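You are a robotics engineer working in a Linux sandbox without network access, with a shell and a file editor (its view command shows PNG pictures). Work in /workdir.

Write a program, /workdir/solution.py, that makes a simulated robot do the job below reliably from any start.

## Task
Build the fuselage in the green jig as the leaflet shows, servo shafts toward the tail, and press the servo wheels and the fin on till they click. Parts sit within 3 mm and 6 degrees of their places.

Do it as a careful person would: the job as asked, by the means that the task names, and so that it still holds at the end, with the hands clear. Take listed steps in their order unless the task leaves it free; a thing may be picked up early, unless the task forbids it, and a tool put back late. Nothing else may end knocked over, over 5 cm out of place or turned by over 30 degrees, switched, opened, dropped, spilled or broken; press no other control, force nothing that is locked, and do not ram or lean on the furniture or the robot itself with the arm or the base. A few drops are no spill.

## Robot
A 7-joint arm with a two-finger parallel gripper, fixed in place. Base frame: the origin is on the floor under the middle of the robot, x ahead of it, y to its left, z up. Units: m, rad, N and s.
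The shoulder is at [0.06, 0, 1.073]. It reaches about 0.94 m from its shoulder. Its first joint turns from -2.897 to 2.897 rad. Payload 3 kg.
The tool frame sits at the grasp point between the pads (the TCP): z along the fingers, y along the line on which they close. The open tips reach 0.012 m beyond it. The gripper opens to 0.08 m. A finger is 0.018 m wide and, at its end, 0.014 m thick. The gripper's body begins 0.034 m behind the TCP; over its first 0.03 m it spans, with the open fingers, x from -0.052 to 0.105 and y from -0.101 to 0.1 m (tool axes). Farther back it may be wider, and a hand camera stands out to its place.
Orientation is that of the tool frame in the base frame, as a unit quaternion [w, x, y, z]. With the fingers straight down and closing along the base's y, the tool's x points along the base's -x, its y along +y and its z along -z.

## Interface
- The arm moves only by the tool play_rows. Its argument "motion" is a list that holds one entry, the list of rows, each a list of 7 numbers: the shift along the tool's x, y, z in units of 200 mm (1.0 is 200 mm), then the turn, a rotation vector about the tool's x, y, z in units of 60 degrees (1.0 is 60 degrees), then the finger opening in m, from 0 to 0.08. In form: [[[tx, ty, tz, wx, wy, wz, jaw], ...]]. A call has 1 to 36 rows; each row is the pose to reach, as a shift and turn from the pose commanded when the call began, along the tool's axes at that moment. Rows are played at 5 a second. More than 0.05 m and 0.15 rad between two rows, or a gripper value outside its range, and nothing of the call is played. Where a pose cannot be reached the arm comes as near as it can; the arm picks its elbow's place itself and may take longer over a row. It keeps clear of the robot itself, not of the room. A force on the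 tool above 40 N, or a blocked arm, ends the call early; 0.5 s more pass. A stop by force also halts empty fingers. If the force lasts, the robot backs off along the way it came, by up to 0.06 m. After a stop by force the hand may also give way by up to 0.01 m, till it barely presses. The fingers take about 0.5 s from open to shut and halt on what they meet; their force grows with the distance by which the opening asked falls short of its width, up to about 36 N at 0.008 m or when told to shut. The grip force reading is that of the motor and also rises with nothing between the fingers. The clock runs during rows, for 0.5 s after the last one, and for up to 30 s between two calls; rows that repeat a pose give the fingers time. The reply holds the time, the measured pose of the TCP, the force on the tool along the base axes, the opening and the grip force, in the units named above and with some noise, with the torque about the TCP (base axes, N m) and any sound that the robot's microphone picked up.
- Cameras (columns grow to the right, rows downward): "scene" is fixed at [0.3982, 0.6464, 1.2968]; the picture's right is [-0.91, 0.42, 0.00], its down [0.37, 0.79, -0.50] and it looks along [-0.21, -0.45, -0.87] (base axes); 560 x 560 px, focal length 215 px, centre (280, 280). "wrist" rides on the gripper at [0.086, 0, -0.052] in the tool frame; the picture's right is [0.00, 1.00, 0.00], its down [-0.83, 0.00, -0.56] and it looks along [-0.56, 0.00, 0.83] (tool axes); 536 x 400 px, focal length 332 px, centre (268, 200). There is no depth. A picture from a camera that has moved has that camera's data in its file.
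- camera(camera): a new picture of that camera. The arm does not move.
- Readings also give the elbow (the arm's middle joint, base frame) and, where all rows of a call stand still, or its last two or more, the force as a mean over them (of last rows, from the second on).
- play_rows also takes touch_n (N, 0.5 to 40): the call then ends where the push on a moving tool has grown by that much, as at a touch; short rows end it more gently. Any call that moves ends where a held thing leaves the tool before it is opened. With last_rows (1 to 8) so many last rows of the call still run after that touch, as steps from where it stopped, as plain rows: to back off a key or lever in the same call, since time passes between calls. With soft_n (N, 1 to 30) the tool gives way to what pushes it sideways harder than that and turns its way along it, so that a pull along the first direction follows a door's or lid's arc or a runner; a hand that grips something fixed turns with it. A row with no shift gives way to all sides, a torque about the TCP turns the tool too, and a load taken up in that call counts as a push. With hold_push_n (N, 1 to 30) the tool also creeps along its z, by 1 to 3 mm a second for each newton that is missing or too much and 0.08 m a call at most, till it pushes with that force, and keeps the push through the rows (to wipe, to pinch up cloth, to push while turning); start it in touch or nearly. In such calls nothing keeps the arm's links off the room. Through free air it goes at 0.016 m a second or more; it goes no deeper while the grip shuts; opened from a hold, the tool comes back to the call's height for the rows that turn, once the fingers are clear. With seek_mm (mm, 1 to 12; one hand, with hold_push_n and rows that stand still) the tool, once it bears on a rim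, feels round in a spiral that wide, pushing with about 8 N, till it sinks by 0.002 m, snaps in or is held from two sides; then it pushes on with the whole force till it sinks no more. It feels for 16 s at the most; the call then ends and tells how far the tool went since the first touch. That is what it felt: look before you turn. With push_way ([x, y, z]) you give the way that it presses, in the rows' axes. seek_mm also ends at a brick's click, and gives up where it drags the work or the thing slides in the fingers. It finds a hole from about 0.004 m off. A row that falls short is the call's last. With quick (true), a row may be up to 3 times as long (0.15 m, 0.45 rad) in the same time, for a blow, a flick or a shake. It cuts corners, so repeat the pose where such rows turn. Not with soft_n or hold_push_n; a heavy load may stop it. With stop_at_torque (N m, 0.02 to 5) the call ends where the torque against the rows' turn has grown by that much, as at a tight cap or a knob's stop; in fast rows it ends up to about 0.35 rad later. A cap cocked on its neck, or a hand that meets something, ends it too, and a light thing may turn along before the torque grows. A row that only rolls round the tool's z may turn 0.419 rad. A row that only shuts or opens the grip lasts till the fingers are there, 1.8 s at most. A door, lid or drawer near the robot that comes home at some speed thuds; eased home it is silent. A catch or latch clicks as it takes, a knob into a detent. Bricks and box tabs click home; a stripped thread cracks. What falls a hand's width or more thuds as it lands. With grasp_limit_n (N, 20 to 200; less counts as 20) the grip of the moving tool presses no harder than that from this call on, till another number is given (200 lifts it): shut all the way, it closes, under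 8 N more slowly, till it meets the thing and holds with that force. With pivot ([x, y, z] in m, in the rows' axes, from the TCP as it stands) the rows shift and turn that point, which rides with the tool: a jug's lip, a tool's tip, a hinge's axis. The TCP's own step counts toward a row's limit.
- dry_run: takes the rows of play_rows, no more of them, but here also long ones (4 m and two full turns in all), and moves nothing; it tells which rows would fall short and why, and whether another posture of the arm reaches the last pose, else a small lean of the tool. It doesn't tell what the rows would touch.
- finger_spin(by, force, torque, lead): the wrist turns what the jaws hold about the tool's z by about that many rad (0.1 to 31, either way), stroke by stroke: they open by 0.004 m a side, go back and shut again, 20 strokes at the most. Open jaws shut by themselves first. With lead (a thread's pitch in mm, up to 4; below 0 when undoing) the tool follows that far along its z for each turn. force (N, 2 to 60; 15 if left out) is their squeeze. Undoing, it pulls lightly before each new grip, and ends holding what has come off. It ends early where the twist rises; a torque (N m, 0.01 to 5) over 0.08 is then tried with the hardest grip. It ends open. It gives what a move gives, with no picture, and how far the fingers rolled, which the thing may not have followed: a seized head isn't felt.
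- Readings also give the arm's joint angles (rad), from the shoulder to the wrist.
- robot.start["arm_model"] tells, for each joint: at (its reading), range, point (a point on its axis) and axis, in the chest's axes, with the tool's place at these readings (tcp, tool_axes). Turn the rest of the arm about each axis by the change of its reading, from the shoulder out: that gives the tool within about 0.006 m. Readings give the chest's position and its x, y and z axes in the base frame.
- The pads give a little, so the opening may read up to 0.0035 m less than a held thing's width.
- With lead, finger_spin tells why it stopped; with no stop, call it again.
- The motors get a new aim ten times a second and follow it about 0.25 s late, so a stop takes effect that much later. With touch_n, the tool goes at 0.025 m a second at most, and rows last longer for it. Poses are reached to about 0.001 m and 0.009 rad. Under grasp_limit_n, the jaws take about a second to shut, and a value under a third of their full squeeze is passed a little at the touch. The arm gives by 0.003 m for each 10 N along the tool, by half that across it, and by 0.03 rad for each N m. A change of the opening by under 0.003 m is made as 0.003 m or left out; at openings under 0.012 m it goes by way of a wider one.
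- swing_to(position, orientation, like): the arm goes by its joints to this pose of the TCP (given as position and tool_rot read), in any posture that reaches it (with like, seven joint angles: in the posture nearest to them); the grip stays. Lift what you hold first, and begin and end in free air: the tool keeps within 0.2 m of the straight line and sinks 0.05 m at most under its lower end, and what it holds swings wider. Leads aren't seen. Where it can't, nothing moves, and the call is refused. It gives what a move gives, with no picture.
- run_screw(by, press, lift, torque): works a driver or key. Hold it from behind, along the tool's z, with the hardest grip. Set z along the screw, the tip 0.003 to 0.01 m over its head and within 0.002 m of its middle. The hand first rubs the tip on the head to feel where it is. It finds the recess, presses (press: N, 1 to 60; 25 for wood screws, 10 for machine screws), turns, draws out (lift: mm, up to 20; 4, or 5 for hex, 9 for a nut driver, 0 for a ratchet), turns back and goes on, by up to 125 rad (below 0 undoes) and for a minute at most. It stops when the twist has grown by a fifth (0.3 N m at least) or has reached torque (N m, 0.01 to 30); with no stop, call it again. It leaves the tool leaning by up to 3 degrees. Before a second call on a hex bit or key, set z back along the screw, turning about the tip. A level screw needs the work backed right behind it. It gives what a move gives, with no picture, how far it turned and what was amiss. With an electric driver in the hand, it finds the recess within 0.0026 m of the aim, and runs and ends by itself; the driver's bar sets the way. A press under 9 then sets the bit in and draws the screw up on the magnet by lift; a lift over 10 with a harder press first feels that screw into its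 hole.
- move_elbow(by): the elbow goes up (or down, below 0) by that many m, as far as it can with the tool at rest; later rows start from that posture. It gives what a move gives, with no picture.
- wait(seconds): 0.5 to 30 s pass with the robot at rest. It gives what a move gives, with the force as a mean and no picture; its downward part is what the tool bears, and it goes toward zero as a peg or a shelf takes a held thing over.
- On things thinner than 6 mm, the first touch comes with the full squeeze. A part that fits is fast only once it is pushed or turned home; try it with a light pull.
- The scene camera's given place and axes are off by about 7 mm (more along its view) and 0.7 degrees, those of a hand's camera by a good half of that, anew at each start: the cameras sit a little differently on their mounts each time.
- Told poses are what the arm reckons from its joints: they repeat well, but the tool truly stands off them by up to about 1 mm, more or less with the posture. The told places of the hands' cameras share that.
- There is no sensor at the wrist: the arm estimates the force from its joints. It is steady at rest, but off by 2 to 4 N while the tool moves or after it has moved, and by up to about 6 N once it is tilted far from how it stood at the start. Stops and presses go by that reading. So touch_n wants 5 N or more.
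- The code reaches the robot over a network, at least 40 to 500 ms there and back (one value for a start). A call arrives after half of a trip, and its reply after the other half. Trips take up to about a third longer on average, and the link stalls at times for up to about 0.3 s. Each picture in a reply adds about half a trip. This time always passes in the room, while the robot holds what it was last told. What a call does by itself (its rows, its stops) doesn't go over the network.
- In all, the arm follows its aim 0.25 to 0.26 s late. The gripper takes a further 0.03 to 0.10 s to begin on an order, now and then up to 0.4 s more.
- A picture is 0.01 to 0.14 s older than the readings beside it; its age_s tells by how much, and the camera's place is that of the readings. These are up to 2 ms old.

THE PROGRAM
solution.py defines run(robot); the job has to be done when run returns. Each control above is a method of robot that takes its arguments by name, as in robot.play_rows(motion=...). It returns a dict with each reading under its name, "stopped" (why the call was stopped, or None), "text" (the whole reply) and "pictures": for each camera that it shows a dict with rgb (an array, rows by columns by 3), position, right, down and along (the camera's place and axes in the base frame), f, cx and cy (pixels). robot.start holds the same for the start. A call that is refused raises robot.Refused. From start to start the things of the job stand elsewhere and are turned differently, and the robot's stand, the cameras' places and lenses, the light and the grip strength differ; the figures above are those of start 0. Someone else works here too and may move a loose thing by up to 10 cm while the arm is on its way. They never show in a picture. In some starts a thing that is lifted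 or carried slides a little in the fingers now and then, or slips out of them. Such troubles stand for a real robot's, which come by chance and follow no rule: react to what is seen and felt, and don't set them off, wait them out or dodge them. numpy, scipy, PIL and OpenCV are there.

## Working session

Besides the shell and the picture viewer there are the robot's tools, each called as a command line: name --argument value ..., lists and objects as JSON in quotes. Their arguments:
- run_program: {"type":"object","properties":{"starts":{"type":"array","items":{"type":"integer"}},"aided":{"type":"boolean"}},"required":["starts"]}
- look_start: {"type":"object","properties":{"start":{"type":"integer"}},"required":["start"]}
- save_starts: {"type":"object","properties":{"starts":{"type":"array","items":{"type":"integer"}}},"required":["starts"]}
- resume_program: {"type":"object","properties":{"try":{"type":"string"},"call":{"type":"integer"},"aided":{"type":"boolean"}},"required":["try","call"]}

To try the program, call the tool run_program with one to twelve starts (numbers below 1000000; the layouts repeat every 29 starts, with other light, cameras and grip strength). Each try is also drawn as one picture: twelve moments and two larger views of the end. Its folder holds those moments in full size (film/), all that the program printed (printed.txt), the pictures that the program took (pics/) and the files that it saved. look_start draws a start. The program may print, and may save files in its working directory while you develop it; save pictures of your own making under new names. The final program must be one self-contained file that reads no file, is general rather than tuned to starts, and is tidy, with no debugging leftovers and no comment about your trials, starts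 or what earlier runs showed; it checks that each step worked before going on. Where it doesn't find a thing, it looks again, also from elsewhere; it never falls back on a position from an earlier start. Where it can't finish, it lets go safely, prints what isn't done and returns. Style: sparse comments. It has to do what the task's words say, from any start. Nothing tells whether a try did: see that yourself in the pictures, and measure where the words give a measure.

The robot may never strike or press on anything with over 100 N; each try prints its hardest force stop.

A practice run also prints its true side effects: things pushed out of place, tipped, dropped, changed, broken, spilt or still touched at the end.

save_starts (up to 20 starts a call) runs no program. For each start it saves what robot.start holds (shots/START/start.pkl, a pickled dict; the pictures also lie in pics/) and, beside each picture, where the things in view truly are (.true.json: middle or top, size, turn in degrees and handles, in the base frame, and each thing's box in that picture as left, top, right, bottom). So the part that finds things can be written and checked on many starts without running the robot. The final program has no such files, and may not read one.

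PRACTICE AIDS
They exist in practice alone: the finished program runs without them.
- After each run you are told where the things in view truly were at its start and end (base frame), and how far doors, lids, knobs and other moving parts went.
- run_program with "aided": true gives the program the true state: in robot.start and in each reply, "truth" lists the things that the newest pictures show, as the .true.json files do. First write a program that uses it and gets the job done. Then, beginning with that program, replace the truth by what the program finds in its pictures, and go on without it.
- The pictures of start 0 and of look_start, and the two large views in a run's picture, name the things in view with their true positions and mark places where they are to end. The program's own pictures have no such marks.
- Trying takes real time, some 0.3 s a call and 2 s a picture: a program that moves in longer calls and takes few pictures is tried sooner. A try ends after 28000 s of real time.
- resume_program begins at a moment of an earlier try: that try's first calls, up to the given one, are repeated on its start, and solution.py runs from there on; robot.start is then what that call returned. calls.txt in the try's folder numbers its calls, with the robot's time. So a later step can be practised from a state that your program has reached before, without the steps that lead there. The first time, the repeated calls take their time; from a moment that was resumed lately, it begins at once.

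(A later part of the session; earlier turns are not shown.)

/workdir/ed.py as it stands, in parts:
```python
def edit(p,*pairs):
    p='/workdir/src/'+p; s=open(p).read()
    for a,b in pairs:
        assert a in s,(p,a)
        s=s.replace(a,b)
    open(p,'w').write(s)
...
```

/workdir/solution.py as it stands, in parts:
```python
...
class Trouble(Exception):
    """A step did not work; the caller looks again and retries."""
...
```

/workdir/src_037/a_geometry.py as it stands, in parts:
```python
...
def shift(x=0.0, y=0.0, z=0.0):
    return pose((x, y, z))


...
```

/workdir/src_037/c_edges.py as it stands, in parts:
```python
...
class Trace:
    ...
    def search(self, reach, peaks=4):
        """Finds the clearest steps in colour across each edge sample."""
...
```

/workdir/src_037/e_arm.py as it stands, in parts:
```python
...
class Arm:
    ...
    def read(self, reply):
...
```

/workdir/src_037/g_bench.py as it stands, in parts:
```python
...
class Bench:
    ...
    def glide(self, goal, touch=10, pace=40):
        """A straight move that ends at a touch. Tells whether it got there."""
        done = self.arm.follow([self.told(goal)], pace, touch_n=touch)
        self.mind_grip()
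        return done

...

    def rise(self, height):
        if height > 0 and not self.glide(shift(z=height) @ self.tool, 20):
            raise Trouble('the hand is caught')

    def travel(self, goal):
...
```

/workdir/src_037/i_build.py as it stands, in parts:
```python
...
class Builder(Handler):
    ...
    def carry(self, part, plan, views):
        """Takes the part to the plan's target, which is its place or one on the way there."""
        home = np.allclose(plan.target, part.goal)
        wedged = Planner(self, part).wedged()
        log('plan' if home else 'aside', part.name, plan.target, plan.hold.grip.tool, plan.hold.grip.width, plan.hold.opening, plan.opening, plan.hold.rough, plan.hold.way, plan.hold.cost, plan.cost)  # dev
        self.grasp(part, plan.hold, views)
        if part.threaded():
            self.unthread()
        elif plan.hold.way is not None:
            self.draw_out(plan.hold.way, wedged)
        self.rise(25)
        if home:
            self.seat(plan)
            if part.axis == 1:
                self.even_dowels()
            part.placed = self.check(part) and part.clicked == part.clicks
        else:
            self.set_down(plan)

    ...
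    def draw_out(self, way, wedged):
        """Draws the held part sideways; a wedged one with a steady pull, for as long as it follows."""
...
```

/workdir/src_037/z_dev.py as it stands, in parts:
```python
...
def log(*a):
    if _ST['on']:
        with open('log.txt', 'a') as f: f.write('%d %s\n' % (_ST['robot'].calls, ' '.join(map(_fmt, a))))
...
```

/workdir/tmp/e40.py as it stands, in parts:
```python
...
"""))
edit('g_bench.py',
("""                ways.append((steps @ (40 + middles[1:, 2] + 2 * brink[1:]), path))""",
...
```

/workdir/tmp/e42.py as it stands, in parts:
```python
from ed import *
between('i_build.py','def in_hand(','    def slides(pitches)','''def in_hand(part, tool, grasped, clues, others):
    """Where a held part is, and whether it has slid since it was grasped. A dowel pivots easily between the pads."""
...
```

```bash
cd /workdir && cat > tmp/rv.py <<'E'
import sys,glob,re
for d in sorted(glob.glob('runs/%s*'%sys.argv[1])):
    L=open(d+'/log.txt').read().splitlines()
    idx=[i for i,l in enumerate(L) if ' astray ' in l]
    if not idx: print(d,'-'); continue
    ch=[l for l in L[:idx[-1]] if ' check ' in l][-19:]
    out=[]
    for k,l in enumerate(ch):
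        m=re.search(r'check (.*?) (-?[\d.]+) (-?[\d.]+) \[(.*)\|(.*)\]',l)
        p=list(map(float,m[4].split())); r=list(map(float,m[5].split()))
        n=sum(x*x for x in p)**.5
        if n>1.3 or (max(map(abs,r))>2.5 and k not in (12,13,14,15)): out.append('%d:%s|%s'%(k,p,r))
    print(d[5:],' '.join(out))
E
python3 tmp/rv.py 037; python3 tmp/rv.py 036; grep -h " slant [-0-9]" runs/037*/log.txt | awk '{print $3}' | tr '\n' ' '; echo; grep -h "entered" runs/037*/log.txt | awk '{print $3,$4}' | sort | uniq -c
```

```text
037_start203 3:[-0.2, -0.0, -0.2]|[-0.1, -2.6, 0.2] 8:[-0.2, -0.1, -0.2]|[2.7, -0.2, -0.3] 10:[-0.7, -1.2, -0.0]|[0.7, -1.2, 0.0] 11:[-0.9, -1.0, -0.5]|[3.4, 1.6, 0.1] 12:[-0.7, -1.1, -0.2]|[-0.0, 0.1, -4.5] 13:[-0.8, -1.1, -0.0]|[-0.4, 0.1, -1.7] 16:[0.2, 1.5, -1.1]|[0.5, -0.2, -0.4]
037_start204 0:[-1.1, 1.3, -0.0]|[0.5, -0.4, -0.8] 1:[-0.0, 1.6, -0.8]|[2.7, 0.8, -0.4] 9:[0.1, -1.3, 0.3]|[-0.2, -0.4, -0.0] 10:[-0.3, -1.4, -0.3]|[-1.4, -0.2, -0.1] 11:[-0.0, -1.5, -0.6]|[1.5, 0.6, 0.1] 13:[0.0, -1.6, 0.1]|[0.5, 0.1, -2.7]
037_start205 0:[-1.1, 1.4, -0.0]|[0.3, -0.3, -0.7] 1:[0.4, 1.4, -0.4]|[2.6, -0.8, -1.0] 3:[0.0, -0.4, -0.6]|[-0.1, -2.9, 0.1] 9:[-1.2, -0.6, 0.1]|[-0.1, -0.3, 0.0] 10:[-1.5, -0.4, -0.1]|[0.8, -0.3, 0.1] 12:[-1.5, -0.1, -0.3]|[0.7, -0.1, 3.7] 14:[-0.7, -1.4, -0.6]|[-0.2, 0.0, -0.2] 18:[-1.3, -0.1, 0.7]|[-0.0, -0.0, -0.4]
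037_start206 8:[-0.5, -0.3, 0.0]|[2.6, -0.1, -0.1] 9:[0.2, -1.3, 0.5]|[0.1, -0.4, 0.0] 10:[0.2, -1.3, -0.6]|[1.8, 0.2, 0.2] 11:[0.4, -1.7, -0.5]|[-0.1, 2.3, 0.2] 12:[0.3, -1.7, -0.0]|[-0.5, -0.1, 2.2] 13:[0.5, -1.7, 0.1]|[-0.8, 0.0, -0.9] 14:[-0.1, -1.7, -0.6]|[-0.0, 0.0, -0.1]
037_start207 0:[-0.3, 1.0, 1.2]|[-0.1, -1.6, 0.8] 1:[-1.0, 1.5, -0.9]|[1.9, 1.3, -0.3] 8:[-1.1, -0.6, -0.1]|[2.7, -0.1, 0.1] 10:[-0.7, -1.0, -0.9]|[2.0, 0.6, 1.0] 11:[-0.5, -1.4, -0.8]|[1.2, 1.9, -0.1] 12:[-0.5, -1.3, -0.5]|[0.4, -0.5, -8.0] 13:[-0.4, -1.3, 0.0]|[0.6, 0.2, -9.0] 14:[-0.6, -1.1, -0.6]|[-0.1, -0.0, 0.2]
037_start208 0:[-0.4, 0.8, 1.1]|[-0.0, -1.4, 0.7] 15:[-0.4, 1.7, -0.6]|[0.0, 0.0, 0.1] 16:[0.3, 0.9, -1.1]|[0.2, 0.4, 0.2]
037_start209 0:[0.9, -0.2, -1.1]|[-0.3, 1.9, -0.2] 7:[-0.5, 0.3, 0.2]|[2.9, 0.0, 0.0] 10:[-0.4, 1.3, -0.3]|[0.3, 0.2, 0.4] 11:[-0.9, 1.0, -0.1]|[-1.5, 0.4, -0.1] 13:[-0.9, 1.1, 0.0]|[-0.1, 0.7, 9.0]
037_start210 0:[-0.9, 1.5, 0.1]|[0.7, -0.7, -0.6] 1:[-0.1, 1.0, -0.9]|[1.1, 1.0, -0.3] 14:[-0.2, -1.6, -0.6]|[-0.0, 0.0, -0.1] 16:[0.8, 0.4, -1.1]|[0.5, 0.0, -0.0]
037_start212 13:[-0.6, -1.2, -0.0]|[-0.6, 0.9, 9.7]
037_start214 0:[1.4, 0.2, -1.2]|[-1.0, -0.0, 0.0] 8:[-0.2, -0.5, 0.1]|[2.7, -0.2, -0.1] 15:[-0.3, 1.9, -0.5]|[0.1, -0.0, -0.0] 16:[0.4, 1.4, -1.1]|[0.6, -0.2, -0.2]
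037_start216 0:[-1.2, 1.4, 0.2]|[0.5, -0.7, -0.7] 1:[0.2, 1.0, -0.9]|[0.6, 1.1, -0.1] 8:[-1.8, -0.3, -0.7]|[1.3, 0.2, 0.1] 9:[-0.7, -1.4, -0.1]|[-0.2, -0.3, 0.2] 10:[-0.8, -1.8, -0.5]|[-1.1, -0.2, 0.5] 11:[-1.0, -1.9, -0.2]|[-0.8, 0.1, 0.3] 12:[-0.8, -1.8, -0.5]|[-0.1, -0.0, 0.3] 13:[-0.9, -1.8, -0.1]|[0.3, 0.2, -5.8] 14:[-0.5, -1.1, -0.6]|[-0.2, 0.0, -0.0] 17:[-1.4, -0.1, -0.6]|[-0.4, -0.1, -0.6] 18:[-1.6, -0.1, -0.1]|[0.1, -0.5, -0.4]
runs/037_start218 -
036_start182 0:[-0.6, 0.7, 1.2]|[0.4, -1.8, 0.7] 11:[0.5, -0.8, -0.6]|[3.2, 1.2, 0.4]
036_start184 0:[-0.9, 1.5, 0.0]|[0.5, -0.4, -0.6]
runs/036_start186 -
036_start188 0:[-1.1, 1.3, -0.0]|[0.5, -0.4, -0.8] 1:[0.4, 1.2, -0.8]|[1.5, 0.8, 0.3] 10:[-1.1, -0.6, -0.5]|[-0.6, 0.4, 0.6] 11:[-1.4, -0.1, -0.5]|[-0.1, 0.3, 0.2] 12:[-1.1, -0.6, -0.5]|[0.1, 0.4, -12.5] 13:[-1.4, -0.2, -0.1]|[0.2, 0.1, -2.2] 14:[-0.7, -1.1, -0.6]|[-0.2, -0.0, 0.0]
036_start190 0:[-1.4, 1.5, 0.6]|[1.0, -1.4, -0.5] 1:[-0.1, 1.0, -1.0]|[1.5, 0.1, -0.9] 15:[-0.1, 1.5, -0.8]|[-0.0, -0.0, 0.1] 16:[0.5, 0.4, -1.7]|[-0.1, 0.1, 0.1]
036_start192 0:[-0.2, -1.1, 1.5]|[0.6, -2.4, 1.1] 8:[-0.6, -0.1, -0.0]|[2.7, 0.0, -0.1]
036_start194 8:[-0.2, -0.1, -0.3]|[2.6, -0.3, -0.3] 14:[-0.2, -1.3, -0.5]|[0.1, 0.0, 0.1] 16:[0.9, 0.3, -0.9]|[0.2, -0.3, -0.4]
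036_start196 0:[-0.7, 2.0, 0.2]|[0.2, -0.5, -0.3] 10:[-1.2, 0.9, -0.6]|[1.2, 0.3, 0.8] 12:[-1.1, 0.8, -0.5]|[0.3, -0.1, 3.3] 15:[-0.3, 1.6, -0.8]|[0.0, 0.0, 0.3] 16:[-0.4, 1.3, -0.5]|[-0.4, -0.5, -0.4] 18:[-1.3, -0.5, 0.5]|[0.0, -0.3, -0.4]
036_start198 0:[-0.8, 1.8, 0.1]|[0.3, -0.4, -0.4] 18:[-1.4, -0.6, 0.5]|[-0.0, 0.1, -0.4]
036_start200 0:[-1.1, 1.3, 0.1]|[0.7, -0.6, -0.5] 2:[-0.7, -0.3, -1.3]|[-0.0, 0.4, 0.3] 10:[-0.3, -0.5, -0.6]|[2.6, 0.2, 0.7]
036_start201 0:[-0.5, 0.9, 1.2]|[0.2, -1.6, 0.8] 12:[-0.1, -1.3, -0.5]|[-0.3, 0.3, -8.2]
runs/036_start202 -
3.60 3.83 3.58 2.99 3.65 3.54 3.98 3.43 3.05 3.67 3.08 3.40 3.52 3.13 3.58 3.79 3.18 3.50 3.81 3.44 3.26 2.94 
     45 False False
```

```bash
cd /workdir && cp -r src src_037b && PYTHONPATH=. python3 - <<'E'
from ed import *
edit('i_build.py',
("""            self.draw_out(plan.hold.way, wedged)
        self.rise(25)
""","""            self.draw_out(plan.hold.way, wedged)
        self.rise(25, tugs=4)
"""))
edit('g_bench.py',
("""    def rise(self, height):
        if height > 0 and not self.glide(shift(z=height) @ self.tool, 20):
            raise Trouble('the hand is caught')
""","""    def rise(self, height, tugs=1):
        goal = shift(z=height) @ self.tool
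        if height > 0 and not any(self.glide(goal, 20) for _ in range(tugs)):
            raise Trouble('the hand is caught')
"""))
E
cat build.py; python3 build.py final; wc solution.py; python3 -m pyflakes solution.py 2>&1 | head; cat src/a_geometry.py src/b_models.py
```

```text
import glob,sys
final=len(sys.argv)>1 and sys.argv[1]=='final'
out=''
for f in sorted(glob.glob('/workdir/src/*.py')):
    s=open(f).read()
    if final:
        if 'z_dev' in f: continue
        s=s.replace('builder = restore(robot) or Builder(robot)  # dev','builder = Builder(robot)')
        s=''.join(l for l in s.splitlines(True) if not l.rstrip().endswith('# dev'))
    out+=s
if len(sys.argv)>1 and not final: out+=open(sys.argv[1]).read()
compile(out,'solution.py','exec')
open('/workdir/solution.py','w').write(out); print(len(out.splitlines()),'lines')
2718 lines
  2718  17499 139801 solution.py
python3.13: No module named pyflakes
"""Builds the model fuselage in its jig.

Lengths are in mm. Poses are 4x4 matrices, mostly in the jig's frame: x from the
nose slot to the tail, y toward the rack of formers, z up from the table.
"""
import collections
import functools
import itertools
import math

import cv2
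import numpy as np
from scipy.optimize import least_squares
from scipy.spatial import cKDTree
from scipy.spatial.transform import Rotation

EX, EY, EZ = np.eye(3)
DEG = math.pi / 180


# ---------------------------------------------------------------- poses

def unit(v):
    v = np.asarray(v, float)
    return v / np.maximum(np.linalg.norm(v, axis=-1, keepdims=True), 1e-12)


def rotation(vector):
    return cv2.Rodrigues(np.asarray(vector, float))[0]


def rotvec(matrix):
    return Rotation.from_matrix(matrix[:3, :3]).as_rotvec()


def pose(position=(0, 0, 0), axes=np.eye(3)):
    T = np.eye(4)
    T[:3, :3] = axes
    T[:3, 3] = position
    return T


def shift(x=0.0, y=0.0, z=0.0):
    return pose((x, y, z))


def turn(axis, degrees):
    return pose(axes=rotation(np.asarray(axis) * degrees * DEG))


def inv(T):
    return pose(-T[:3, :3].T @ T[:3, 3], T[:3, :3].T)


def apply(T, points):
    return np.asarray(points, float) @ T[:3, :3].T + T[:3, 3]


def nudged(T, step):
    """T moved by a shift and a rotation vector along its own axes."""
    return T @ pose(step[:3], rotation(step[3:]))


def difference(A, B):
    """The step that takes A to B."""
    D = inv(A) @ B
    return np.r_[D[:3, 3], rotvec(D)]


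def apart(A, B):
    d = difference(A, B)
    return np.linalg.norm(d[:3]), np.linalg.norm(d[3:]) / DEG


def heading(T):
    return math.atan2(T[1, 0], T[0, 0]) / DEG


def stiffness(mm, degrees):
    """Information matrix of a pose that is known this well."""
    sigma = np.r_[np.broadcast_to(mm, 3), np.broadcast_to(degrees, 3) * DEG]
    return np.diag(1 / sigma ** 2)


def adjoint(T):
    """Turns a step along the axes of T into the same step in the frame that T is given in."""
    R = T[:3, :3]
    return np.block([[R, np.cross(T[:3, 3], R.T).T], [np.zeros((3, 3)), R]])


def place_all(poses, points):
    """The points under each of many poses."""
    poses = np.asarray(poses)
    return points @ poses[:, :3, :3].transpose(0, 2, 1) + poses[:, None, :3, 3]


# ---------------------------------------------------------------- solids

PRISM_AXES = {'x': np.array([EY, EZ, EX]).T, 'y': np.array([EX, EZ, EY]).T, 'z': np.eye(3)}


def rect(u0, u1, v0, v1):
    return [(u0, v0), (u1, v0), (u1, v1), (u0, v1)]


def octagon(u0, u1, v0, v1, cut):
    return [(u0 + cut, v0), (u1 - cut, v0), (u1, v0 + cut), (u1, v1 - cut),
            (u1 - cut, v1), (u0 + cut, v1), (u0, v1 - cut), (u0, v0 + cut)]


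def circle(u, v, radius, n=20):
    a = np.arange(n) * 2 * math.pi / n
    return np.c_[u + radius * np.cos(a), v + radius * np.sin(a)]


def mirrored(half):
    return list(half) + [(-u, v) for u, v in reversed(half)]


class Prism:
    """An outline with holes, drawn out along one axis; its edges may be rounded."""

    def __init__(self, paint, axis, lo, hi, outline, holes=(), radius=0.0, faint_foot=False):
        self.paint, self.lo, self.hi, self.radius, self.faint_foot = paint, lo, hi, radius, faint_foot
        self.side_paint = 'burnt' if paint in ('wood', 'ply') else paint
        self.axes = PRISM_AXES[axis]
        rings = []
        for k, ring in enumerate([outline, *holes]):
            ring = np.array(ring, float)
            after = np.roll(ring, -1, 0)
            area = (ring[:, 0] * after[:, 1] - ring[:, 1] * after[:, 0]).sum()
            rings.append(ring if (area > 0) == (k == 0) else ring[::-1])
        self.rings, self.a = rings, np.vstack(rings)
        self.b = np.vstack([np.roll(r, -1, 0) for r in rings])
        self.normal = unit(self.b - self.a) @ np.array([[0, -1], [1, 0]])
        before = np.vstack([np.roll(r, 1, 0) for r in rings])
        self.normal_before = unit(self.a - before) @ np.array([[0, -1], [1, 0]])
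        self.low = np.r_[self.a.min(0), lo]
        self.high = np.r_[self.a.max(0), hi]
        self.corners = np.array(list(itertools.product(*zip(self.low, self.high)))) @ self.axes.T

    def lift(self, uv, w):
        return np.c_[uv, np.broadcast_to(w, len(uv))] @ self.axes.T

    def edges(self):
        """Per edge: both ends and the normals of the two faces that meet there."""
        a0, a1 = self.lift(self.a, self.lo), self.lift(self.a, self.hi)
        b0, b1 = self.lift(self.b, self.lo), self.lift(self.b, self.hi)
        side, cap = self.lift(self.normal, 0), self.lift(0 * self.a, 1)
        return np.stack([np.vstack([a0, a1, a0]), np.vstack([b0, b1, a1]), np.vstack([side] * 3),
                         np.vstack([-cap, cap, self.lift(self.normal_before, 0)])], 1)

    def covers(self, uv):
        a, b = self.a[None], self.b[None]
        u, v = uv[:, None, 0], uv[:, None, 1]
        spans = (a[..., 1] > v) != (b[..., 1] > v)
        slope = (b[..., 0] - a[..., 0]) / (b[..., 1] - a[..., 1] + 1e-12)
        return (spans & (u < a[..., 0] + (v - a[..., 1]) * slope)).sum(1) % 2 == 1

    def contains(self, points):
        p = points @ self.axes
        inside = ((p > self.low) & (p < self.high)).all(1)
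        inside[inside] = self.covers(p[inside, :2])
        return inside

    def surface(self, gap):
        """Points and normals all over the faces."""
        def spaced(lo, hi):
            n = max(1, round((hi - lo) / gap))
            return lo + (np.arange(n) + 0.5) / n * (hi - lo)

        grid = np.array(list(itertools.product(*map(spaced, self.low[:2], self.high[:2]))))
        grid = grid[self.covers(grid)]
        points = [self.lift(grid, self.lo), self.lift(grid, self.hi)]
        normals = [self.lift(0 * grid, -1), self.lift(0 * grid, 1)]
        for a, b, n in zip(self.a, self.b, self.normal):
            length = np.linalg.norm(b - a)
            s, w = (m.ravel() for m in np.meshgrid(spaced(0, length), spaced(self.lo, self.hi)))
            points.append(self.lift(a + s[:, None] * (b - a) / length, w))
            normals.append(self.lift(np.tile(n, (len(s), 1)), 0))
        return np.vstack(points), np.vstack(normals)

    def hides(self, points, eye, slack):
        """Which points lie more than slack behind the solid, seen from the eye."""
        p, e = points @ self.axes, eye @ self.axes
        ray = e - p
        first = (slack + self.radius) / np.linalg.norm(ray, axis=1)
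        hidden = np.zeros(len(p), bool)
        if not self.lo <= e[2] <= self.hi:
            t = (np.clip(e[2], self.lo, self.hi) - p[:, 2]) / (ray[:, 2] + 1e-12)
            hidden = (t > first) & (t < 1)
            hidden[hidden] = self.covers(p[hidden, :2] + t[hidden, None] * ray[hidden, :2])
        front = ((e[:2] - self.a) * self.normal).sum(1) > 0
        a, n, along = self.a[front], self.normal[front], (self.b - self.a)[front]
        t = ((a * n).sum(1) - p[:, :2] @ n.T) / (ray[:, :2] @ n.T + 1e-12)
        w = p[:, 2:] + t * ray[:, 2:]
        s = (p[:, :2] @ along.T + t * (ray[:, :2] @ along.T) - (a * along).sum(1)) / (along ** 2).sum(1)
        crossing = (t > first[:, None]) & (t < 1) & (w > self.lo) & (w < self.hi) & (s >= 0) & (s <= 1)
        return hidden | crossing.any(1)


def box(paint, x0, x1, y0, y1, z0, z1, radius=0.0):
    return Prism(paint, 'z', z0, z1, rect(x0, x1, y0, y1), radius=radius)


def post(paint, x, y, radius, z0, z1, n=20):
    return Prism(paint, 'z', z0, z1, circle(x, y, radius, n))


class Shape:
    """A rigid set of prisms, with sample points on its edges and faces."""

    def __init__(self, prisms, gap=2.0):
        self.prisms = prisms
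        owner = np.concatenate([[k] * 3 * len(p.a) for k, p in enumerate(prisms)])
        edges = np.vstack([p.edges() for p in prisms])
        length = np.linalg.norm(edges[:, 1] - edges[:, 0], axis=1)
        count = np.maximum(1, np.round(length / gap)).astype(int)
        self.edge = np.repeat(np.arange(len(edges)), count)
        self.part_way = np.concatenate([(np.arange(n) + 0.5) / n for n in count])
        a, b, self.n1, self.n2 = edges[self.edge].transpose(1, 0, 2)
        self.points = a + self.part_way[:, None] * (b - a)
        self.tangent = unit(b - a)
        self.length = length[self.edge]
        faint = np.concatenate([np.repeat([p.faint_foot, False, False], len(p.a)) for p in prisms])
        self.share = (length / count / gap * np.where(faint, 0.15, 1))[self.edge]
        self.radius = np.array([p.radius for p in prisms])[owner[self.edge]]
        self.paint = np.array([p.paint for p in prisms])[owner[self.edge]]
        self.bend = (self.n1 * self.n2).sum(1)
        self.corners = edges[:, 0]
        self.low, self.high = self.corners.min(0), self.corners.max(0)
        self.middle = (self.low + self.high) / 2
        faces = [p.surface(gap * 1.25) for p in prisms]
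        skin, normal = (np.vstack(column) for column in zip(*faces))
        paint = np.concatenate([np.where(f[1] @ p.axes[:, 2], p.paint, p.side_paint) for p, f in zip(prisms, faces)])
        bare = ~self.contains(skin + 0.1 * normal)
        self.skin, self.skin_normal, self.skin_paint = skin[bare], normal[bare], paint[bare]
        self.cloud = np.vstack([self.skin, self.points[self.bend < 0.9]])
        self.white = (self.skin_paint == 'white').all()

    def centre(self):
        grid = np.stack(np.meshgrid(*np.linspace(self.low, self.high, 61)[1::2].T), -1).reshape(-1, 3)
        return grid[self.contains(grid)].mean(0)

    def contains(self, points):
        return np.any([p.contains(points) for p in self.prisms], 0)


# ---------------------------------------------------------------- the kit

SLOTS = (0, 90, 180, 270)
DOWEL_HOLES = (-28, 28)


def jig():
    slots = [rect(x - 2.9, x + 2.9, -20, 20) for x in SLOTS]
    return [Prism('green', 'z', 0, 16, rect(-30, 500, -52, 52), slots),
            *[box('floor', x + 4, x + 86, -28.5, 28.5, 16, 19) for x in SLOTS[:3]],
            Prism('black', 'z', 19, 28, rect(7, 83, -18, 18), [rect(13.2, 76.8, -11.8, 11.8)]),
            Prism('black', 'z', 19, 28, rect(115, 155, -15, 15), [rect(121.2, 148.8, -8.8, 8.8)]),
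            Prism('green', 'x', 402, 418, mirrored([(20, 16), (20, 47), (7.4, 47), (5.4, 44), (5.4, 38)])),
            box('green', 453, 477, -12, 12, 16, 38, 0.8)]


def racks():
    def block(*size):
        return box('rack', *size, 0.8)

    def cradle(x0, x1, y, wide, gap, top, floor):
        outline = mirrored([(wide, 4), (wide, top), (gap, top), (gap, floor)])
        return Prism('rack', 'x', x0, x1, np.add(outline, (y, 0)))

    solids = [block(-65, 370, 87, 123, 0, 4), block(380, 440, -135, -65, 0, 4), block(535, 665, -185, 150, 0, 4)]
    for x in (-15, 97, 209, 321):
        solids += [block(x - 38, x + 38, 95, 103.1, 4, 14), block(x - 38, x + 38, 106.9, 115, 4, 14)]
    for x in (35, 205):
        solids += [block(x - 8, x + 8, -215, -78, 0, 4), cradle(x - 8, x + 8, -98, 14, 6, 26, 20)]
        solids += [cradle(x - 8, x + 8, y, 13, 2, 20, 6) for y in (-198, -153)]
    solids += [cradle(x, x + 8, y, 11, 3.4, 20, 16) for x in (380, 432) for y in (-120, -80)]
    solids += [block(x - 4, x + 4, -220, -150, 0, 12) for x in (365, 455)]
    solids += [block(x - 3, x + 3, -10, 50, 4, 14) for x in (582, 618)]
    for x in (570, 632):
        solids += [Prism('rack', 'z', 4, 12, rect(x - 17, x + 17, -173.5, -150.5),
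                         [rect(x - 12.2, x + 12.2, -168.7, -155.3)]),
                   post('rack', x, -112, 6, 4, 12, 16), post('rack', x, -112, 1.6, 12, 16, 8)]
    return solids


def former(height, paint='wood', cut=(), holes=()):
    half = [(18, 0), (18, 12), (39, 12), (39, 37), (34.5, 37), (32.8, 33), (32.8, 24), (29.2, 24),
            (29.2, height - 5), (26.7, height), *cut]
    return [Prism(paint, 'x', -1.5, 1.5, mirrored(half), holes)]


def formers():
    return [former(55, 'ply', holes=[circle(0, 40, 7)]), former(75, holes=[octagon(-19, 19, 29, 64, 5)]),
            former(75, cut=[(20, 75), (20, 51), (16, 47), (7.5, 47), (5.3, 43), (5.3, 34)]),
            former(49, cut=[(7.5, 49), (5.3, 45), (5.3, 34)])]


def battery():
    return [box('yellow', -31, 31, -11, 11, -16, 16, 2.5)]


def receiver():
    return [box('grey', -13, 13, -8, 8, -21, 21, 1.8)]


def side():
    bottom = [(x + u, v) for x in (-135, -45, 45, 135)
              for u, v in ((-3.3, 0), (-1.8, 4), (-1.8, 12), (1.8, 12), (1.8, 4), (3.3, 0))]
    top = [(146, 0), (146, 36), (130, 50), (102.3, 50), (100.3, 47), (100.3, 43), (79.7, 43), (79.7, 47),
           (77.7, 50), (62, 50), (50, 66), (-41, 66), (-51, 45), (-146, 45), (-146, 0)]
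    holes = [octagon(-28, 28, 14, 40, 8), octagon(62, 118, 12, 32, 7), *[circle(x, 56, 3.5, 10) for x in DOWEL_HOLES]]
    return [Prism('wood', 'y', -1.5, 1.5, bottom + top, holes)]


def boom():
    return [box('black', -163, 163, -5, 5, -5, 5, 0.5), box('floor', 109, 161, -12, 12, 5, 8),
            *[box('ply', x, x + 5, -9.5, 9.5, -8, 9) for x in (-67, -58)],
            *[post('white', x, 0, 2.5, 8, 20.5, 14) for x in (120, 150)]]


def servo_plate():
    outline = mirrored([(10, -36.5), (10, -28.7), (26, -28.7), (26, 28.7), (10, 28.7), (10, 36.5)])
    return [Prism('ply', 'z', -1.5, 1.5, outline, [rect(-11.9, 11.9, y - 6.4, y + 6.4) for y in (-17, 17)])]


def servo():
    return [box('blue', -11.4, 11.4, -5.9, 5.9, -16, 8, 0.7), box('blue', -16, -11.4, -5.9, 5.9, 0, 2, 0.3),
            box('blue', 11.4, 16, -5.9, 5.9, 0, 2, 0.3), post('blue', 5.5, 0, 5.6, 8, 12, 16),
            post('white', 5.5, 0, 2.2, 12, 15.4, 14)]


def wheel():
    return [Prism('white', 'z', 5.5, 9, circle(0, 0, 10.55, 28), faint_foot=True),
            Prism('white', 'z', 0, 5.5, circle(0, 0, 4.2, 14), [circle(0, 0, 2.3, 10)])]


def dowel():
    tips = [Prism('dowel', 'y', *sorted((sign * a, sign * b)), circle(0, 0, radius, 8), radius=0.3)
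            for sign in (-1, 1) for a, b, radius in ((45.5, 48, 2.6), (48, 50, 1.9))]
    return [Prism('dowel', 'y', -45.5, 45.5, circle(0, 0, 2.95, 24)), *tips]


def hatch():
    canopy = [(-32, 3), (35.3, 3), (35.3, 22.7), (4, 22.7), (-16.5, 16.5), (-32, 5.3)]
    return [box('red', -42.5, 42.5, -32.5, 32.5, 0, 3, 0.4), Prism('navy', 'y', -17.4, 17.4, canopy, radius=3),
            box('floor', -36, 36, -28, 28, -5, 0)]


def tailplane():
    half = [(-29, 12), (-8, 86), (20, 86), (29, 80)]
    outline = half + [(x, -y) for x, y in reversed(half)]
    return [Prism('red', 'z', -2, 2, outline, [circle(x, 0, 2.9, 14) for x in (-15, 15)])]


def fin():
    return [Prism('white', 'z', 0, 11, octagon(-24, 24, -7, 7, 3)),
            Prism('red', 'y', -2, 2, [(-23.2, 11), (29.5, 11), (31.5, 76.5), (25.8, 82), (8.2, 82)])]


FIXTURES = Shape(jig() + racks(), 2.5)
TABLE = Shape([box('table', -212, 697, -255, 455, -20, 0)], 40)
LEAFLET = Shape([box('paper', -210, 210, 0, 3, 3, 300)], 6)
LEAFLET_LEAN = turn(EX, -29)
WORKBENCH_EDGE, WORKBENCH_TOP = 772, 132
```

```bash
cd /workdir && cat > tmp/unused.py <<'E'
import ast,re,collections
src=open('/workdir/solution.py').read(); tree=ast.parse(src)
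words=collections.Counter(re.findall(r'[A-Za-z_]\w*',src))
for n in ast.walk(tree):
    if isinstance(n,(ast.FunctionDef,ast.ClassDef)) and words[n.name]<2 and not n.name.startswith('__') and n.name!='run': print('unused def',n.name)
    if isinstance(n,ast.FunctionDef):
        st={x.id for x in ast.walk(n) if isinstance(x,ast.Name) and isinstance(x.ctx,ast.Store)}|{a.arg for a in n.args.args}
        ld={x.id for x in ast.walk(n) if isinstance(x,ast.Name) and isinstance(x.ctx,ast.Load)}
        for v in st-ld-{'_','self'}: print('unused var',n.name,v,n.lineno)
    if isinstance(n,ast.ExceptHandler) and n.name and not any(isinstance(x,ast.Name) and x.id==n.name for x in ast.walk(n)): print('unused exc',n.lineno)
for n in tree.body:
    if isinstance(n,ast.Assign):
        for x in ast.walk(n):
            if isinstance(x,ast.Name) and isinstance(x.ctx,ast.Store) and x.id.isupper() and words[x.id]<2: print('unused const',x.id)
sa={x.attr for x in ast.walk(tree) if isinstance(x,ast.Attribute) and isinstance(x.ctx,ast.Store)}
la={x.attr for x in ast.walk(tree) if isinstance(x,ast.Attribute) and isinstance(x.ctx,ast.Load)}
print('attrs',sa-la)
print('long',[(i+1,len(l)) for i,l in enumerate(src.splitlines()) if len(l)>130])
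print([l for l in src.splitlines() if re.search(r'\b(log|note|dev|open|pickle|truth|time)\b\(?',l) and 'math.log' not in l][:20])
E
python3 tmp/unused.py; grep -n "#" solution.py | grep -v -- "-----"
```

```text
unused exc 1703
attrs {'force'}
long [(1470, 144), (1853, 137), (2145, 132)]
["# log of red over green, of blue over green, and of brightness, all against the table's", '        logs = np.log(small + 6)', '        dx, dy = (cv2.Sobel(np.log(view.smooth + 20), -1, *way) / 8 for way in ((1, 0), (0, 1)))', '            light = np.log(sample(view.smooth[..., 1], view.project(points)) + 10)', '            light = np.log(sample(view.smooth[..., 1], view.project(points)) + 10)', '        spots = [cv2.morphologyEx(np.log(view.smooth.min(2) + 10), cv2.MORPH_BLACKHAT, np.ones((size, size))) for view in views]']
536:# log of red over green, of blue over green, and of brightness, all against the table's
784:            # White hardly shows on the table, so its outline may be faint, but has to go all round.
1466:# target x and y, distance, azimuth from the robot's side, tilt
1805:# play of each finger, room around it, price
2206:        # Its slant shows only in its width, so a small change in that is not believed.
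2230:        # A dowel that comes in low jams in its hole, so it is aimed a little high.
```

```bash
cd /workdir && cat src/c_search.py | grep -v "# dev"
```

```text
# ---------------------------------------------------------------- looking for parts

# log of red over green, of blue over green, and of brightness, all against the table's
PAINTS = {'table': (0, 0, 0), 'paper': (0.02, -0.05, 0), 'green': (-0.24, -0.16, -0.55), 'floor': (0.14, -0.27, 0),
          'rack': (0.29, -0.4, -0.9), 'wood': (0.18, -0.3, -0.5), 'ply': (0.37, -0.53, -0.7),
          'dowel': (0.3, -0.5, -0.4), 'black': (0, 0.01, -1.35), 'grey': (-0.02, 0.02, -0.7),
          'white': (0.04, -0.03, -0.2), 'red': (1.2, -0.13, -0.85), 'navy': (-0.2, 0.3, -1.4),
          'blue': (-0.19, 0.53, -1.1), 'yellow': (0.23, -1.3, -0.8), 'burnt': (0.38, -0.33, -1.3)}
LABELS = {paint: k for k, paint in enumerate([*PAINTS, 'beyond', 'hand'])}
RANDOM = np.random.default_rng(0)


class Clues:
    """A view at half size, compared with the bodies that are known to be in it."""

    def __init__(self, view, bodies):
        self.view = view
        small = cv2.resize(view.smooth, None, fx=0.5, fy=0.5, interpolation=cv2.INTER_AREA)
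        self.labels = np.full(small.shape[:2], LABELS['beyond'], np.uint8)
        self.outlines = np.zeros_like(self.labels)
        self.add([(TABLE, np.eye(4)), (FIXTURES, np.eye(4)), *bodies])
        logs = np.log(small + 6)
        light = logs.mean(2)
        known = self.labels < len(PAINTS)
        expected = np.array([*PAINTS.values(), (0, 0, 0), (0, 0, 0)], np.float32)[self.labels]
        tones = np.dstack([logs[..., 0] - logs[..., 1], logs[..., 2] - logs[..., 1], light])
        plain = np.isin(self.labels, [LABELS[p] for p in ('table', 'green', 'floor')]) & (small.max(2) < 250)
        self.tones = tones - np.median((tones - expected)[plain if plain.sum() > 300 else ...].reshape(-1, 3), 0)
        self.noise = 0.9 / np.exp(light)
        shade = np.where(known, self.tones[..., 2] - expected[..., 2], -0.2)
        window = int(view.f * 22 / max(view.camera[2, 3], 100)) * 2 + 1
        self.tones[..., 2] -= (cv2.medianBlur(np.clip(shade * 50 + 170, 0, 255).astype(np.uint8), window) - 170.0) / 50
        dx, dy = (cv2.Sobel(np.log(view.smooth + 20), -1, *way) / 8 for way in ((1, 0), (0, 1)))
        slant = np.dstack([(dy * dy - dx * dx).sum(2), -2 * (dx * dy).sum(2)])
        slant /= (np.linalg.norm(slant, axis=2) + 0.07 ** 2)[..., None]
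        self.slant = cv2.resize(slant, None, fx=0.5, fy=0.5, interpolation=cv2.INTER_AREA)

    def add(self, bodies):
        view = self.view
        prisms = [(apply(T, p.corners)[:, 2].max(), p, T) for shape, T in bodies for p in shape.prisms]
        fingers = [(1e3, p, view.camera @ T) for shape, T in view.hand for p in shape.prisms]
        for _, prism, T in sorted(prisms, key=lambda entry: entry[0]) + fingers:
            faces = self.faces(prism, T)
            cv2.fillPoly(self.outlines, faces[:len(prism.rings)], 0, shift=2)
            for face in faces[len(prism.rings):]:
                cv2.fillPoly(self.labels, [face], LABELS[prism.side_paint], shift=2)
            cv2.fillPoly(self.labels, faces[:len(prism.rings)], LABELS[prism.paint], shift=2)
            cv2.polylines(self.outlines, faces, True, 1, 2, shift=2)
        self.maps = {}

    def faces(self, prism, T):
        """The rings of the near end, then the near sides, in quarters of the small picture's pixels."""
        to_camera = inv(self.view.camera) @ T
        eye = inv(to_camera)[:3, 3] @ prism.axes
        near = prism.hi if eye[2] > prism.lo else prism.lo
        ends = [[prism.lift(corner, w) for corner in (prism.a, prism.b)] for w in (prism.lo, prism.hi)]
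        sides = np.stack([*ends[0], *ends[1][::-1]], 1)[((eye[:2] - prism.a) * prism.normal).sum(1) > 0]
        polygons = [apply(to_camera, face) for face in [*(prism.lift(ring, near) for ring in prism.rings), *sides]]
        return [((c[:, :2] / c[:, 2:] * self.view.f + self.view.centre - 0.5) * 2).astype(np.int32)
                for c in map(in_front, polygons)]

    def density(self, paint):
        tone = np.array(PAINTS[paint], np.float32)
        depth = np.linalg.norm(tone[:2])
        u, v = tone[:2] / depth if depth else (1, 0)
        a, b, light = (self.tones - tone).transpose(2, 0, 1)
        gloss = 0.3 if paint in ('red', 'navy', 'blue', 'yellow') else 0.13
        base = 0.012 if paint == 'table' else 0.02
        spreads = (base + gloss * depth + self.noise, base + gloss * depth / 4 + self.noise,
                   0.16 if paint == 'table' else 0.25 if paint in ('rack', 'green', 'floor', 'paper') else 0.4)
        misfit = sum((x / s) ** 2 for x, s in zip((a * u + b * v, b * u - a * v, light), spreads))
        return (1 + misfit / 6) ** -4.5 / (15 * spreads[0] * spreads[1] * spreads[2])

    def evidence(self, paint):
        """From -1 to 1: how much better the paint explains each pixel than what is known to be there."""
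        if 'known' not in self.maps:
            known = np.zeros(self.labels.shape, np.float32)
            for name, label in LABELS.items():
                there = cv2.dilate((self.labels == label).astype(np.uint8), np.ones((3, 3), np.uint8))
                if name in PAINTS and there.any():
                    known = np.maximum(known, self.density(name) * there)
            self.maps['known'] = known
        if paint not in self.maps:
            own, known = self.density(paint), self.maps['known']
            trust = np.ones(len(LABELS), np.float32)
            trust[[LABELS['paper'], LABELS['beyond'], LABELS['hand']]] = 0.5, 0.3, 0
            trust[[LABELS['table'], LABELS['paper'], LABELS['beyond']]] *= 0.02 if paint == 'white' else 1
            self.maps[paint] = (own - known - 0.1) / (own + known + 0.2) * trust[self.labels]
        return self.maps[paint]

    def layers(self, paints, blur):
        """The paints' evidence and the unexplained edges, blurred by some mm, with an empty border."""
        fresh = np.where(self.labels == LABELS['hand'], 0, 1 - 0.6 * self.outlines)[..., None].astype(np.float32)
        stack = np.dstack([*(self.evidence(p) for p in paints), self.slant * fresh])
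        sigma = max(0.5, blur * self.view.f / 2 / max(self.view.camera[2, 3], 100))
        stack = cv2.GaussianBlur(stack, (0, 0), sigma)
        stack[..., -2:] *= 0.7 + 1.2 * sigma
        return np.pad(stack, ((1, 1), (1, 1), (0, 0)))


def in_front(polygon, near=20):
    """A polygon in a camera's axes, cut off where it comes too near."""
    ahead = polygon[:, 2] > near
    if ahead.all():
        return polygon
    kept = []
    for a, b in zip(polygon, np.roll(polygon, -1, 0)):
        kept += [a] if a[2] > near else []
        kept += [a + (b - a) * (near - a[2]) / (b[2] - a[2])] if (a[2] > near) != (b[2] > near) else []
    return np.array(kept or [(-1e3, 0, near)])


class Scorer:
    """Rates many poses of a shape at once by a few of its surface and edge points."""

    def __init__(self, shape, clues, blur, count, all_round=False):
        paints = sorted(set(shape.skin_paint))
        skin = RANDOM.choice(len(shape.skin), count)
        share = shape.share * np.where(shape.bend < 0.87, 1, 0.15)
        edge = RANDOM.choice(len(shape.points), count, p=share / share.sum())
        self.points = np.c_[np.vstack([shape.skin[skin], shape.points[edge]]), np.ones(2 * count)].T.astype(np.float32)
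        normals = np.vstack([shape.skin_normal[skin], shape.n1[edge], shape.n2[edge]])
        feet = np.vstack([shape.skin[skin], shape.points[edge], shape.points[edge]])
        self.planes = np.c_[normals, -(normals * feet).sum(1)].T.astype(np.float32)
        self.tangent = shape.tangent[edge].T.astype(np.float32)
        self.sharp = (shape.bend[edge] < 0.87) * np.float32(0.4)
        self.paint = np.searchsorted(paints, shape.skin_paint[skin])
        self.layers = [(c.view, c.layers(paints, blur)) for c in clues]
        self.middle, self.count, self.all_round = shape.middle, count, all_round

    def __call__(self, poses):
        total, views, n = np.zeros(len(poses)), np.zeros(len(poses)), self.count
        middles = place_all(poses, self.middle[None])[:, 0]
        for view, layers in self.layers:
            shown = np.flatnonzero(view.inside(view.project(middles), -40))
            to_camera = (inv(view.camera) @ poses[shown])[:, :3].astype(np.float32)
            x, y, z = (to_camera @ self.points).transpose(1, 0, 2)
            z = np.maximum(z, 20)
            x, y = x / z, y / z
            rows, columns, depth = layers.shape
            cell = (np.clip(y * (view.f / 2) + (view.centre[1] + 2.5) / 2, 0, rows - 1).astype(np.int32) * columns
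                    + np.clip(x * (view.f / 2) + (view.centre[0] + 2.5) / 2, 0, columns - 1).astype(np.int32)) * depth
            eye = -np.einsum('nij,ni->nj', to_camera[..., :3], to_camera[..., 3])
            facing = (eye @ self.planes[:3] + self.planes[3]) / np.linalg.norm(eye - self.middle, axis=1)[:, None]
            flat = layers.ravel()
            colour = flat[cell[:, :n] + self.paint]
            tx, ty, tz = (to_camera[..., :3] @ self.tangent).transpose(1, 0, 2)
            tx, ty = tx - x[:, n:] * tz, ty - y[:, n:] * tz
            slant = ((tx * tx - ty * ty) * flat[cell[:, n:] + depth - 2]
                     + 2 * tx * ty * flat[cell[:, n:] + depth - 1]) / (np.hypot(tx, ty) + 1e-6)
            one, other = facing[:, n:2 * n] > 0, facing[:, 2 * n:] > 0
            weight = ((one != other) + (one & other) * self.sharp) / n
            edges = weight.sum(1) * weakest(weight, slant, tx + 1j * ty, 0.03) if self.all_round else (weight * slant).sum(1)
            total[shown] += 4 * (colour * np.maximum(facing[:, :n], 0)).mean(1) + 2.5 * edges
            views[shown] += (colour != 0).mean(1)
        return total / (views + 0.7)


def proposals(shape, clues, count, on_table=False):
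    """Random resting poses that put the shape over pixels of its own paint."""
    names, areas = np.unique(shape.skin_paint, return_counts=True)
    paint = names[areas.argmax()]
    odds = [np.maximum(cv2.blur(c.evidence(paint), (2, 2)) - 0.3, 0) * (c.labels < len(PAINTS)) * (not on_table)
            + 0.01 * (1 - c.outlines) * (c.labels == 0) * np.linalg.norm(c.slant, axis=2) ** 2 for c in clues]
    odds = [o.ravel() + 1e-9 for o in odds]
    source = RANDOM.choice(len(clues), count, p=unit(np.sqrt([float(o.sum()) for o in odds])) ** 2)
    faces = np.array([(0, 0, 0)] * 9 + [(1, 0, 0), (-1, 0, 0)] * 2 + [(0, 1, 0), (0, -1, 0), (2, 0, 0)]) * math.pi / 2
    lean = RANDOM.normal(size=(count, 3)) * (0.4, 0.4, 0) * RANDOM.choice([0, 0, 0.3, 1], (count, 1))
    axes = (Rotation.from_rotvec(RANDOM.uniform(0, 2 * math.pi, (count, 1)) * EZ) * Rotation.from_rotvec(lean)
            * Rotation.from_rotvec(RANDOM.choice(faces, count))).as_matrix()
    poses = np.tile(np.eye(4), (count, 1, 1))
    poses[:, :3, :3] = axes
    rest = np.where(RANDOM.random(count) < 0.85, RANDOM.choice([0, 0, 4, 4, 8, 16], count), RANDOM.uniform(0, 80, count))
    poses[:, 2, 3] = rest * (not on_table) - (axes[:, 2] @ shape.corners.T).min(1)
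    spots = np.einsum('nij,nj->ni', axes, RANDOM.choice(shape.skin[shape.skin_paint == paint], count))
    for k, (clue, chance) in enumerate(zip(clues, odds)):
        mine = source == k
        cells = np.searchsorted(np.cumsum(chance, dtype=float), RANDOM.random(mine.sum()) * chance.sum(dtype=float))
        pixels = np.c_[cells % clue.labels.shape[1], cells // clue.labels.shape[1]] * 2 + 0.5
        heights = (poses[mine, 2, 3] + spots[mine, 2])[:, None]
        poses[mine, :2, 3] = (clue.view.at_height(pixels, heights) - spots[mine])[:, :2]
    middles = place_all(poses, shape.middle[None])[:, 0, :2]
    return poses[((middles > TABLE.low[:2]) & (middles < TABLE.high[:2])).all(1)]


def climb(shape, poses, clues, level=False, all_round=False):
    """Improves the best of many poses by ever smaller random steps, and returns the few that lead."""
    half = (shape.high - shape.low) / 2
    arms = np.sqrt((half ** 2).sum() - half ** 2) + 4
    pace = min(6.0, 2.5 + half.max() / 20)
    scorer = Scorer(shape, clues, 0.6 * pace, 48, all_round)
    scores = scorer(poses)
    for k, (kept, tries, size) in enumerate([(120, 10, 1), (60, 14, 1), (36, 20, 0.8), (24, 24, 0.6), (16, 30, 0.45),
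                                             (12, 36, 0.3), (8, 40, 0.2), (8, 40, 0.15)]):
        if k == 3:
            scorer = Scorer(shape, clues, 1.0, 150, all_round)
        poses = poses[np.argsort(-scores)[:kept]]
        steps = RANDOM.normal(size=(len(poses), tries, 6)) * (RANDOM.random((len(poses), tries, 6)) < 0.5) * pace * size
        steps[:, 0] = 0
        steps = steps.reshape(-1, 6)
        children = np.repeat(poses, tries, 0)
        middles = place_all(children, shape.middle[None])[:, 0] + steps[:, :3] * (1, 1, 0.6 * (not level))
        if level:
            children[:, :3, :3] = Rotation.from_rotvec(steps[:, 5:] / arms[2] * EZ).as_matrix() @ children[:, :3, :3]
        else:
            children[:, :3, :3] = children[:, :3, :3] @ Rotation.from_rotvec(steps[:, 3:] / arms).as_matrix()
        children[:, :3, 3] = middles - children[:, :3, :3] @ shape.middle
        scores = scorer(children).reshape(-1, tries)
        poses, scores = children[np.arange(len(poses)) * tries + scores.argmax(1)], scores.max(1)
    order = np.argsort(-scores)
    return poses[order], scores[order]


CUBE_TURNS = [pose(axes=R) for R in Rotation.create_group('O').as_matrix()]


def agreement(shape, T, clues, others):
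    """From -1 to 1: how well the colours in the views go with the shape at this pose."""
    picks = np.arange(0, len(shape.skin), 1 + len(shape.skin) // 500)
    points, normals, paints = apply(T, shape.skin[picks]), shape.skin_normal[picks] @ T[:3, :3].T, shape.skin_paint[picks]
    total, area = 0.0, 1.0
    for clue in clues:
        facing = (unit(clue.view.camera[:3, 3] - points) * normals).sum(1)
        shown = facing > 0.25
        shown[shown] = clue.view.visible(points[shown], [(shape, T), *others])
        for paint in set(paints[shown]):
            mine = shown & (paints == paint)
            total += facing[mine] @ sample(clue.evidence(paint), clue.view.project(points[mine]) / 2 - 0.25)
            area += facing[mine].sum()
    return total / area


def best_views(clues, shape, T, count=4):
    """The views that show most of a body, and from nearest."""
    points = apply(T, shape.skin[::1 + len(shape.skin) // 40])

    def worth(clue):
        return clue.view.visible(points, []).mean() ** 2 / np.linalg.norm(clue.view.camera[:3, 3] - points.mean(0))

    return sorted([c for c in clues if worth(c) > 0], key=worth)[-count:]


class Sighting:
    """A pose of a shape, fitted to the views and rated by its edges and colours."""

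    def __init__(self, shape, guess, clues, others, prior=None, reaches=(5, 3, 2.5), held=False):
        fit = Fit(shape, guess, [c.view for c in clues], others, prior, reaches)
        self.pose, self.prior, self.edges = fit.pose, prior, fit.score * fit.samples / (fit.samples + 5)
        self.colours = agreement(shape, fit.pose, clues, others)
        if shape.white and fit.samples and not held:
            # White hardly shows on the table, so its outline may be faint, but has to go all round.
            seen = sum(t.weight.sum() * weakest(t.weight, t.fit, t.along @ (1, 1j), 3) for t in fit.traces)
            self.edges = math.sqrt(max(seen, 0) / (fit.samples + 10))
            self.colours = min(self.colours, self.edges)
        self.quality = self.edges + 0.4 * self.colours

    @property
    def found(self):
        return self.quality > 0.42 and self.edges > 0.24 and self.colours > -0.15


def tool_prior(hold, mm, degrees):
    """How well a body's pose is known, given in the axes of the frame that holds it."""
    carry = adjoint(hold)
    return carry.T @ stiffness(mm, degrees) @ carry


def levelled(shape, T):
    """The pose turned about the shape's middle so that it lies on its nearest face."""
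    k = np.abs(T[2, :3]).argmax()
    up = T[:3, k] * np.sign(T[2, k])
    middle = apply(T, shape.middle)
    return pose(middle, rotation(unit(np.cross(up, EZ)) * math.acos(min(up[2], 1)))) @ shift(*-middle) @ T


def rested(shape, T, room):
    """The pose lying flat on what is under it, or None where that is not level ground."""
    T = levelled(shape, T)
    points = apply(T, shape.cloud)
    bottom = points[:, 2].min()
    ground = room.height(points[points[:, 2] < bottom + 0.5], 2)
    level = np.median(ground)
    return shift(z=level - bottom) @ T if abs(level - bottom) < 9 and (np.abs(ground - level) < 0.3).mean() > 0.55 else None


def misplacement(shape, T, others, room):
    """Roughly in mm: how far a pose floats over all else, or is sunk into it."""
    picks = slice(0, None, 1 + len(shape.skin) // 150)
    core = apply(T, shape.skin[picks] - 1.3 * shape.skin_normal[picks])
    sunk = np.any([other.contains(apply(inv(place), core)) for other, place in others], 0).mean()
    floating, lowest = room.gap([T], shape.cloud, 3)[0], apply(T, shape.corners)[:, 2].min()
    return max(floating - 2, 0) + max(-lowest - 1.5, 0) + 30 * sunk


def lengthwise(shape, T, clues):
    """The best pose along the length of a rod, whose edges say little about that."""
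    size = shape.high - shape.low
    if np.sort(size)[1] > size.max() / 10:
        return T
    poses = np.array([T @ shift(*step * (size == size.max())) for step in np.arange(-45, 46, 1.5)])
    return poses[(Scorer(shape, clues, 0.7, 1500)(poses) - 0.0005 * np.abs(np.arange(-30, 31))).argmax()]


def settle(shape, guesses, clues, others, room):
    """The best sighting near one of the guesses. Lying flat and being upright count in its favour."""
    ranked = []
    for guess in guesses:
        near = best_views(clues, shape, guess, 5)
        guess = lengthwise(shape, guess, near)
        free = Sighting(shape, guess, near, others, stiffness(3, 8))
        ranked.append((0, free))
        flat = rested(shape, free.pose, room) if (shape.high - shape.low).max() < 90 else None
        if flat is not None:
            prior = tool_prior(pose(axes=flat[:3, :3]), (3, 3, 0.12), (0.25, 0.25, 8))
            ranked.append((0.07, Sighting(shape, flat, near, others, prior, (8, 4, 2.5))))
    for _, seen in ranked:
        seen.quality -= 0.025 * misplacement(shape, seen.pose, others, room)
    return max(ranked, key=lambda entry: entry[0] + entry[1].quality + 0.03 * entry[1].pose[2, 2])[1]


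def label_upright(shape, T, views, others):
    """From -1 to 1: how clearly the bold heading of a box's label is toward its top."""
    x, y, z = shape.high
    u, v = np.meshgrid(np.arange(3 - x, x - 3, 0.4), np.linspace(3 - z, z - 3, int(5 * z)))
    band = np.sign(v) * (np.abs(v) > z - 14)
    lead, total = 0.0, 0.004
    for view, sign in itertools.product(views, (-1, 1)):
        points = apply(T, np.dstack([u, np.full(u.shape, sign * y), v]))
        facing = sign * unit(view.camera[:3, 3] - T[:3, 3]) @ T[:3, 1]
        if facing > 0.2:
            shown = view.visible(points.reshape(-1, 3), others).reshape(u.shape)
            light = np.log(sample(view.smooth[..., 1], view.project(points)) + 10)
            ink = cv2.morphologyEx(light, cv2.MORPH_BLACKHAT, np.ones((1, 13))) * (shown & shown[::-1]) * facing
            lead, total = lead + (ink * band).mean(), total + (ink * band ** 2).mean()
    return lead / total


def dots_shown(T, views, others):
    """Above 0 where a wheel's dotted face is seen as the pose has it, below 0 where its hub is seen instead."""
    radii, angles = np.array([2.5, 3.5, 4.5, 5.5, 7.5, 8, 8.5])[:, None], np.arange(96) * math.pi / 48
    votes = []
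    for view in views:
        facing = unit(view.camera[:3, 3] - T[:3, 3]) @ T[:3, 2]
        face = np.full((7, 96), 7.25 + 1.75 * np.sign(facing))
        points = apply(T, np.dstack([radii * np.cos(angles), radii * np.sin(angles), face]))
        shown = view.visible(points.reshape(-1, 3), others).reshape(face.shape)
        if abs(facing) > 0.45 and shown.mean() > 0.4:
            light = np.log(sample(view.smooth[..., 1], view.project(points)) + 10)
            light = (light - np.median(light[shown])) * shown / shown.mean()
            dots = np.abs((light[4:] * np.exp(12j * angles)).mean(1)).max()
            votes.append(facing * (dots - 0.4 * np.abs(light[:4]).mean()))
    return np.mean(votes or [0])


def search(shape, clues, others, room, hints=()):
    """The best sighting of a shape anywhere in the views."""
    poses, _ = climb(shape, np.array([*proposals(shape, clues, 5000), *hints] or [np.eye(4)]), clues)
    about = [shift(*shape.middle) @ R @ shift(*-shape.middle) for R in CUBE_TURNS]
    near = best_views(clues, shape, poses[0], 5)
    turned = np.array([poses[0] @ R for R in about])
    upright, _ = climb(shape, turned[turned[:, 2, 2] > 0.5], near)
    turned, _ = climb(shape, turned, near)
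    leaders = []
    for T in [*hints, *turned[:3], upright[0], *poses[:3]]:
        if all(max(apart(T, other)) > 3 for other in leaders):
            leaders.append(T)
    return settle(shape, leaders, clues, others, room)


def search_table(shape, faces, clues, others, room):
    """The best sighting of a white shape on the bare table, where only its outline shows."""
    poses, leaders = proposals(shape, clues, 15000, True), []
    for _ in range(3):
        best = climb(shape, np.array([*poses, np.eye(4)]), clues, all_round=True)[0][0]
        near, middle = best_views(clues, shape, best, 5), apply(best, shape.middle)
        poses = poses[np.linalg.norm(poses[:, :3, 3] - middle, axis=1) > 25]
        for face in faces:
            T = face @ shift(*-shape.middle)
            T = shift(z=-apply(T, shape.corners)[:, 2].min()) @ T
            turned = np.array([shift(*middle[:2]) @ turn(EZ, yaw) @ T for yaw in range(0, 360, 15)])
            leaders.append(climb(shape, turned, near, level=True)[0][0])
    return settle(shape, leaders, clues, others, room)
```

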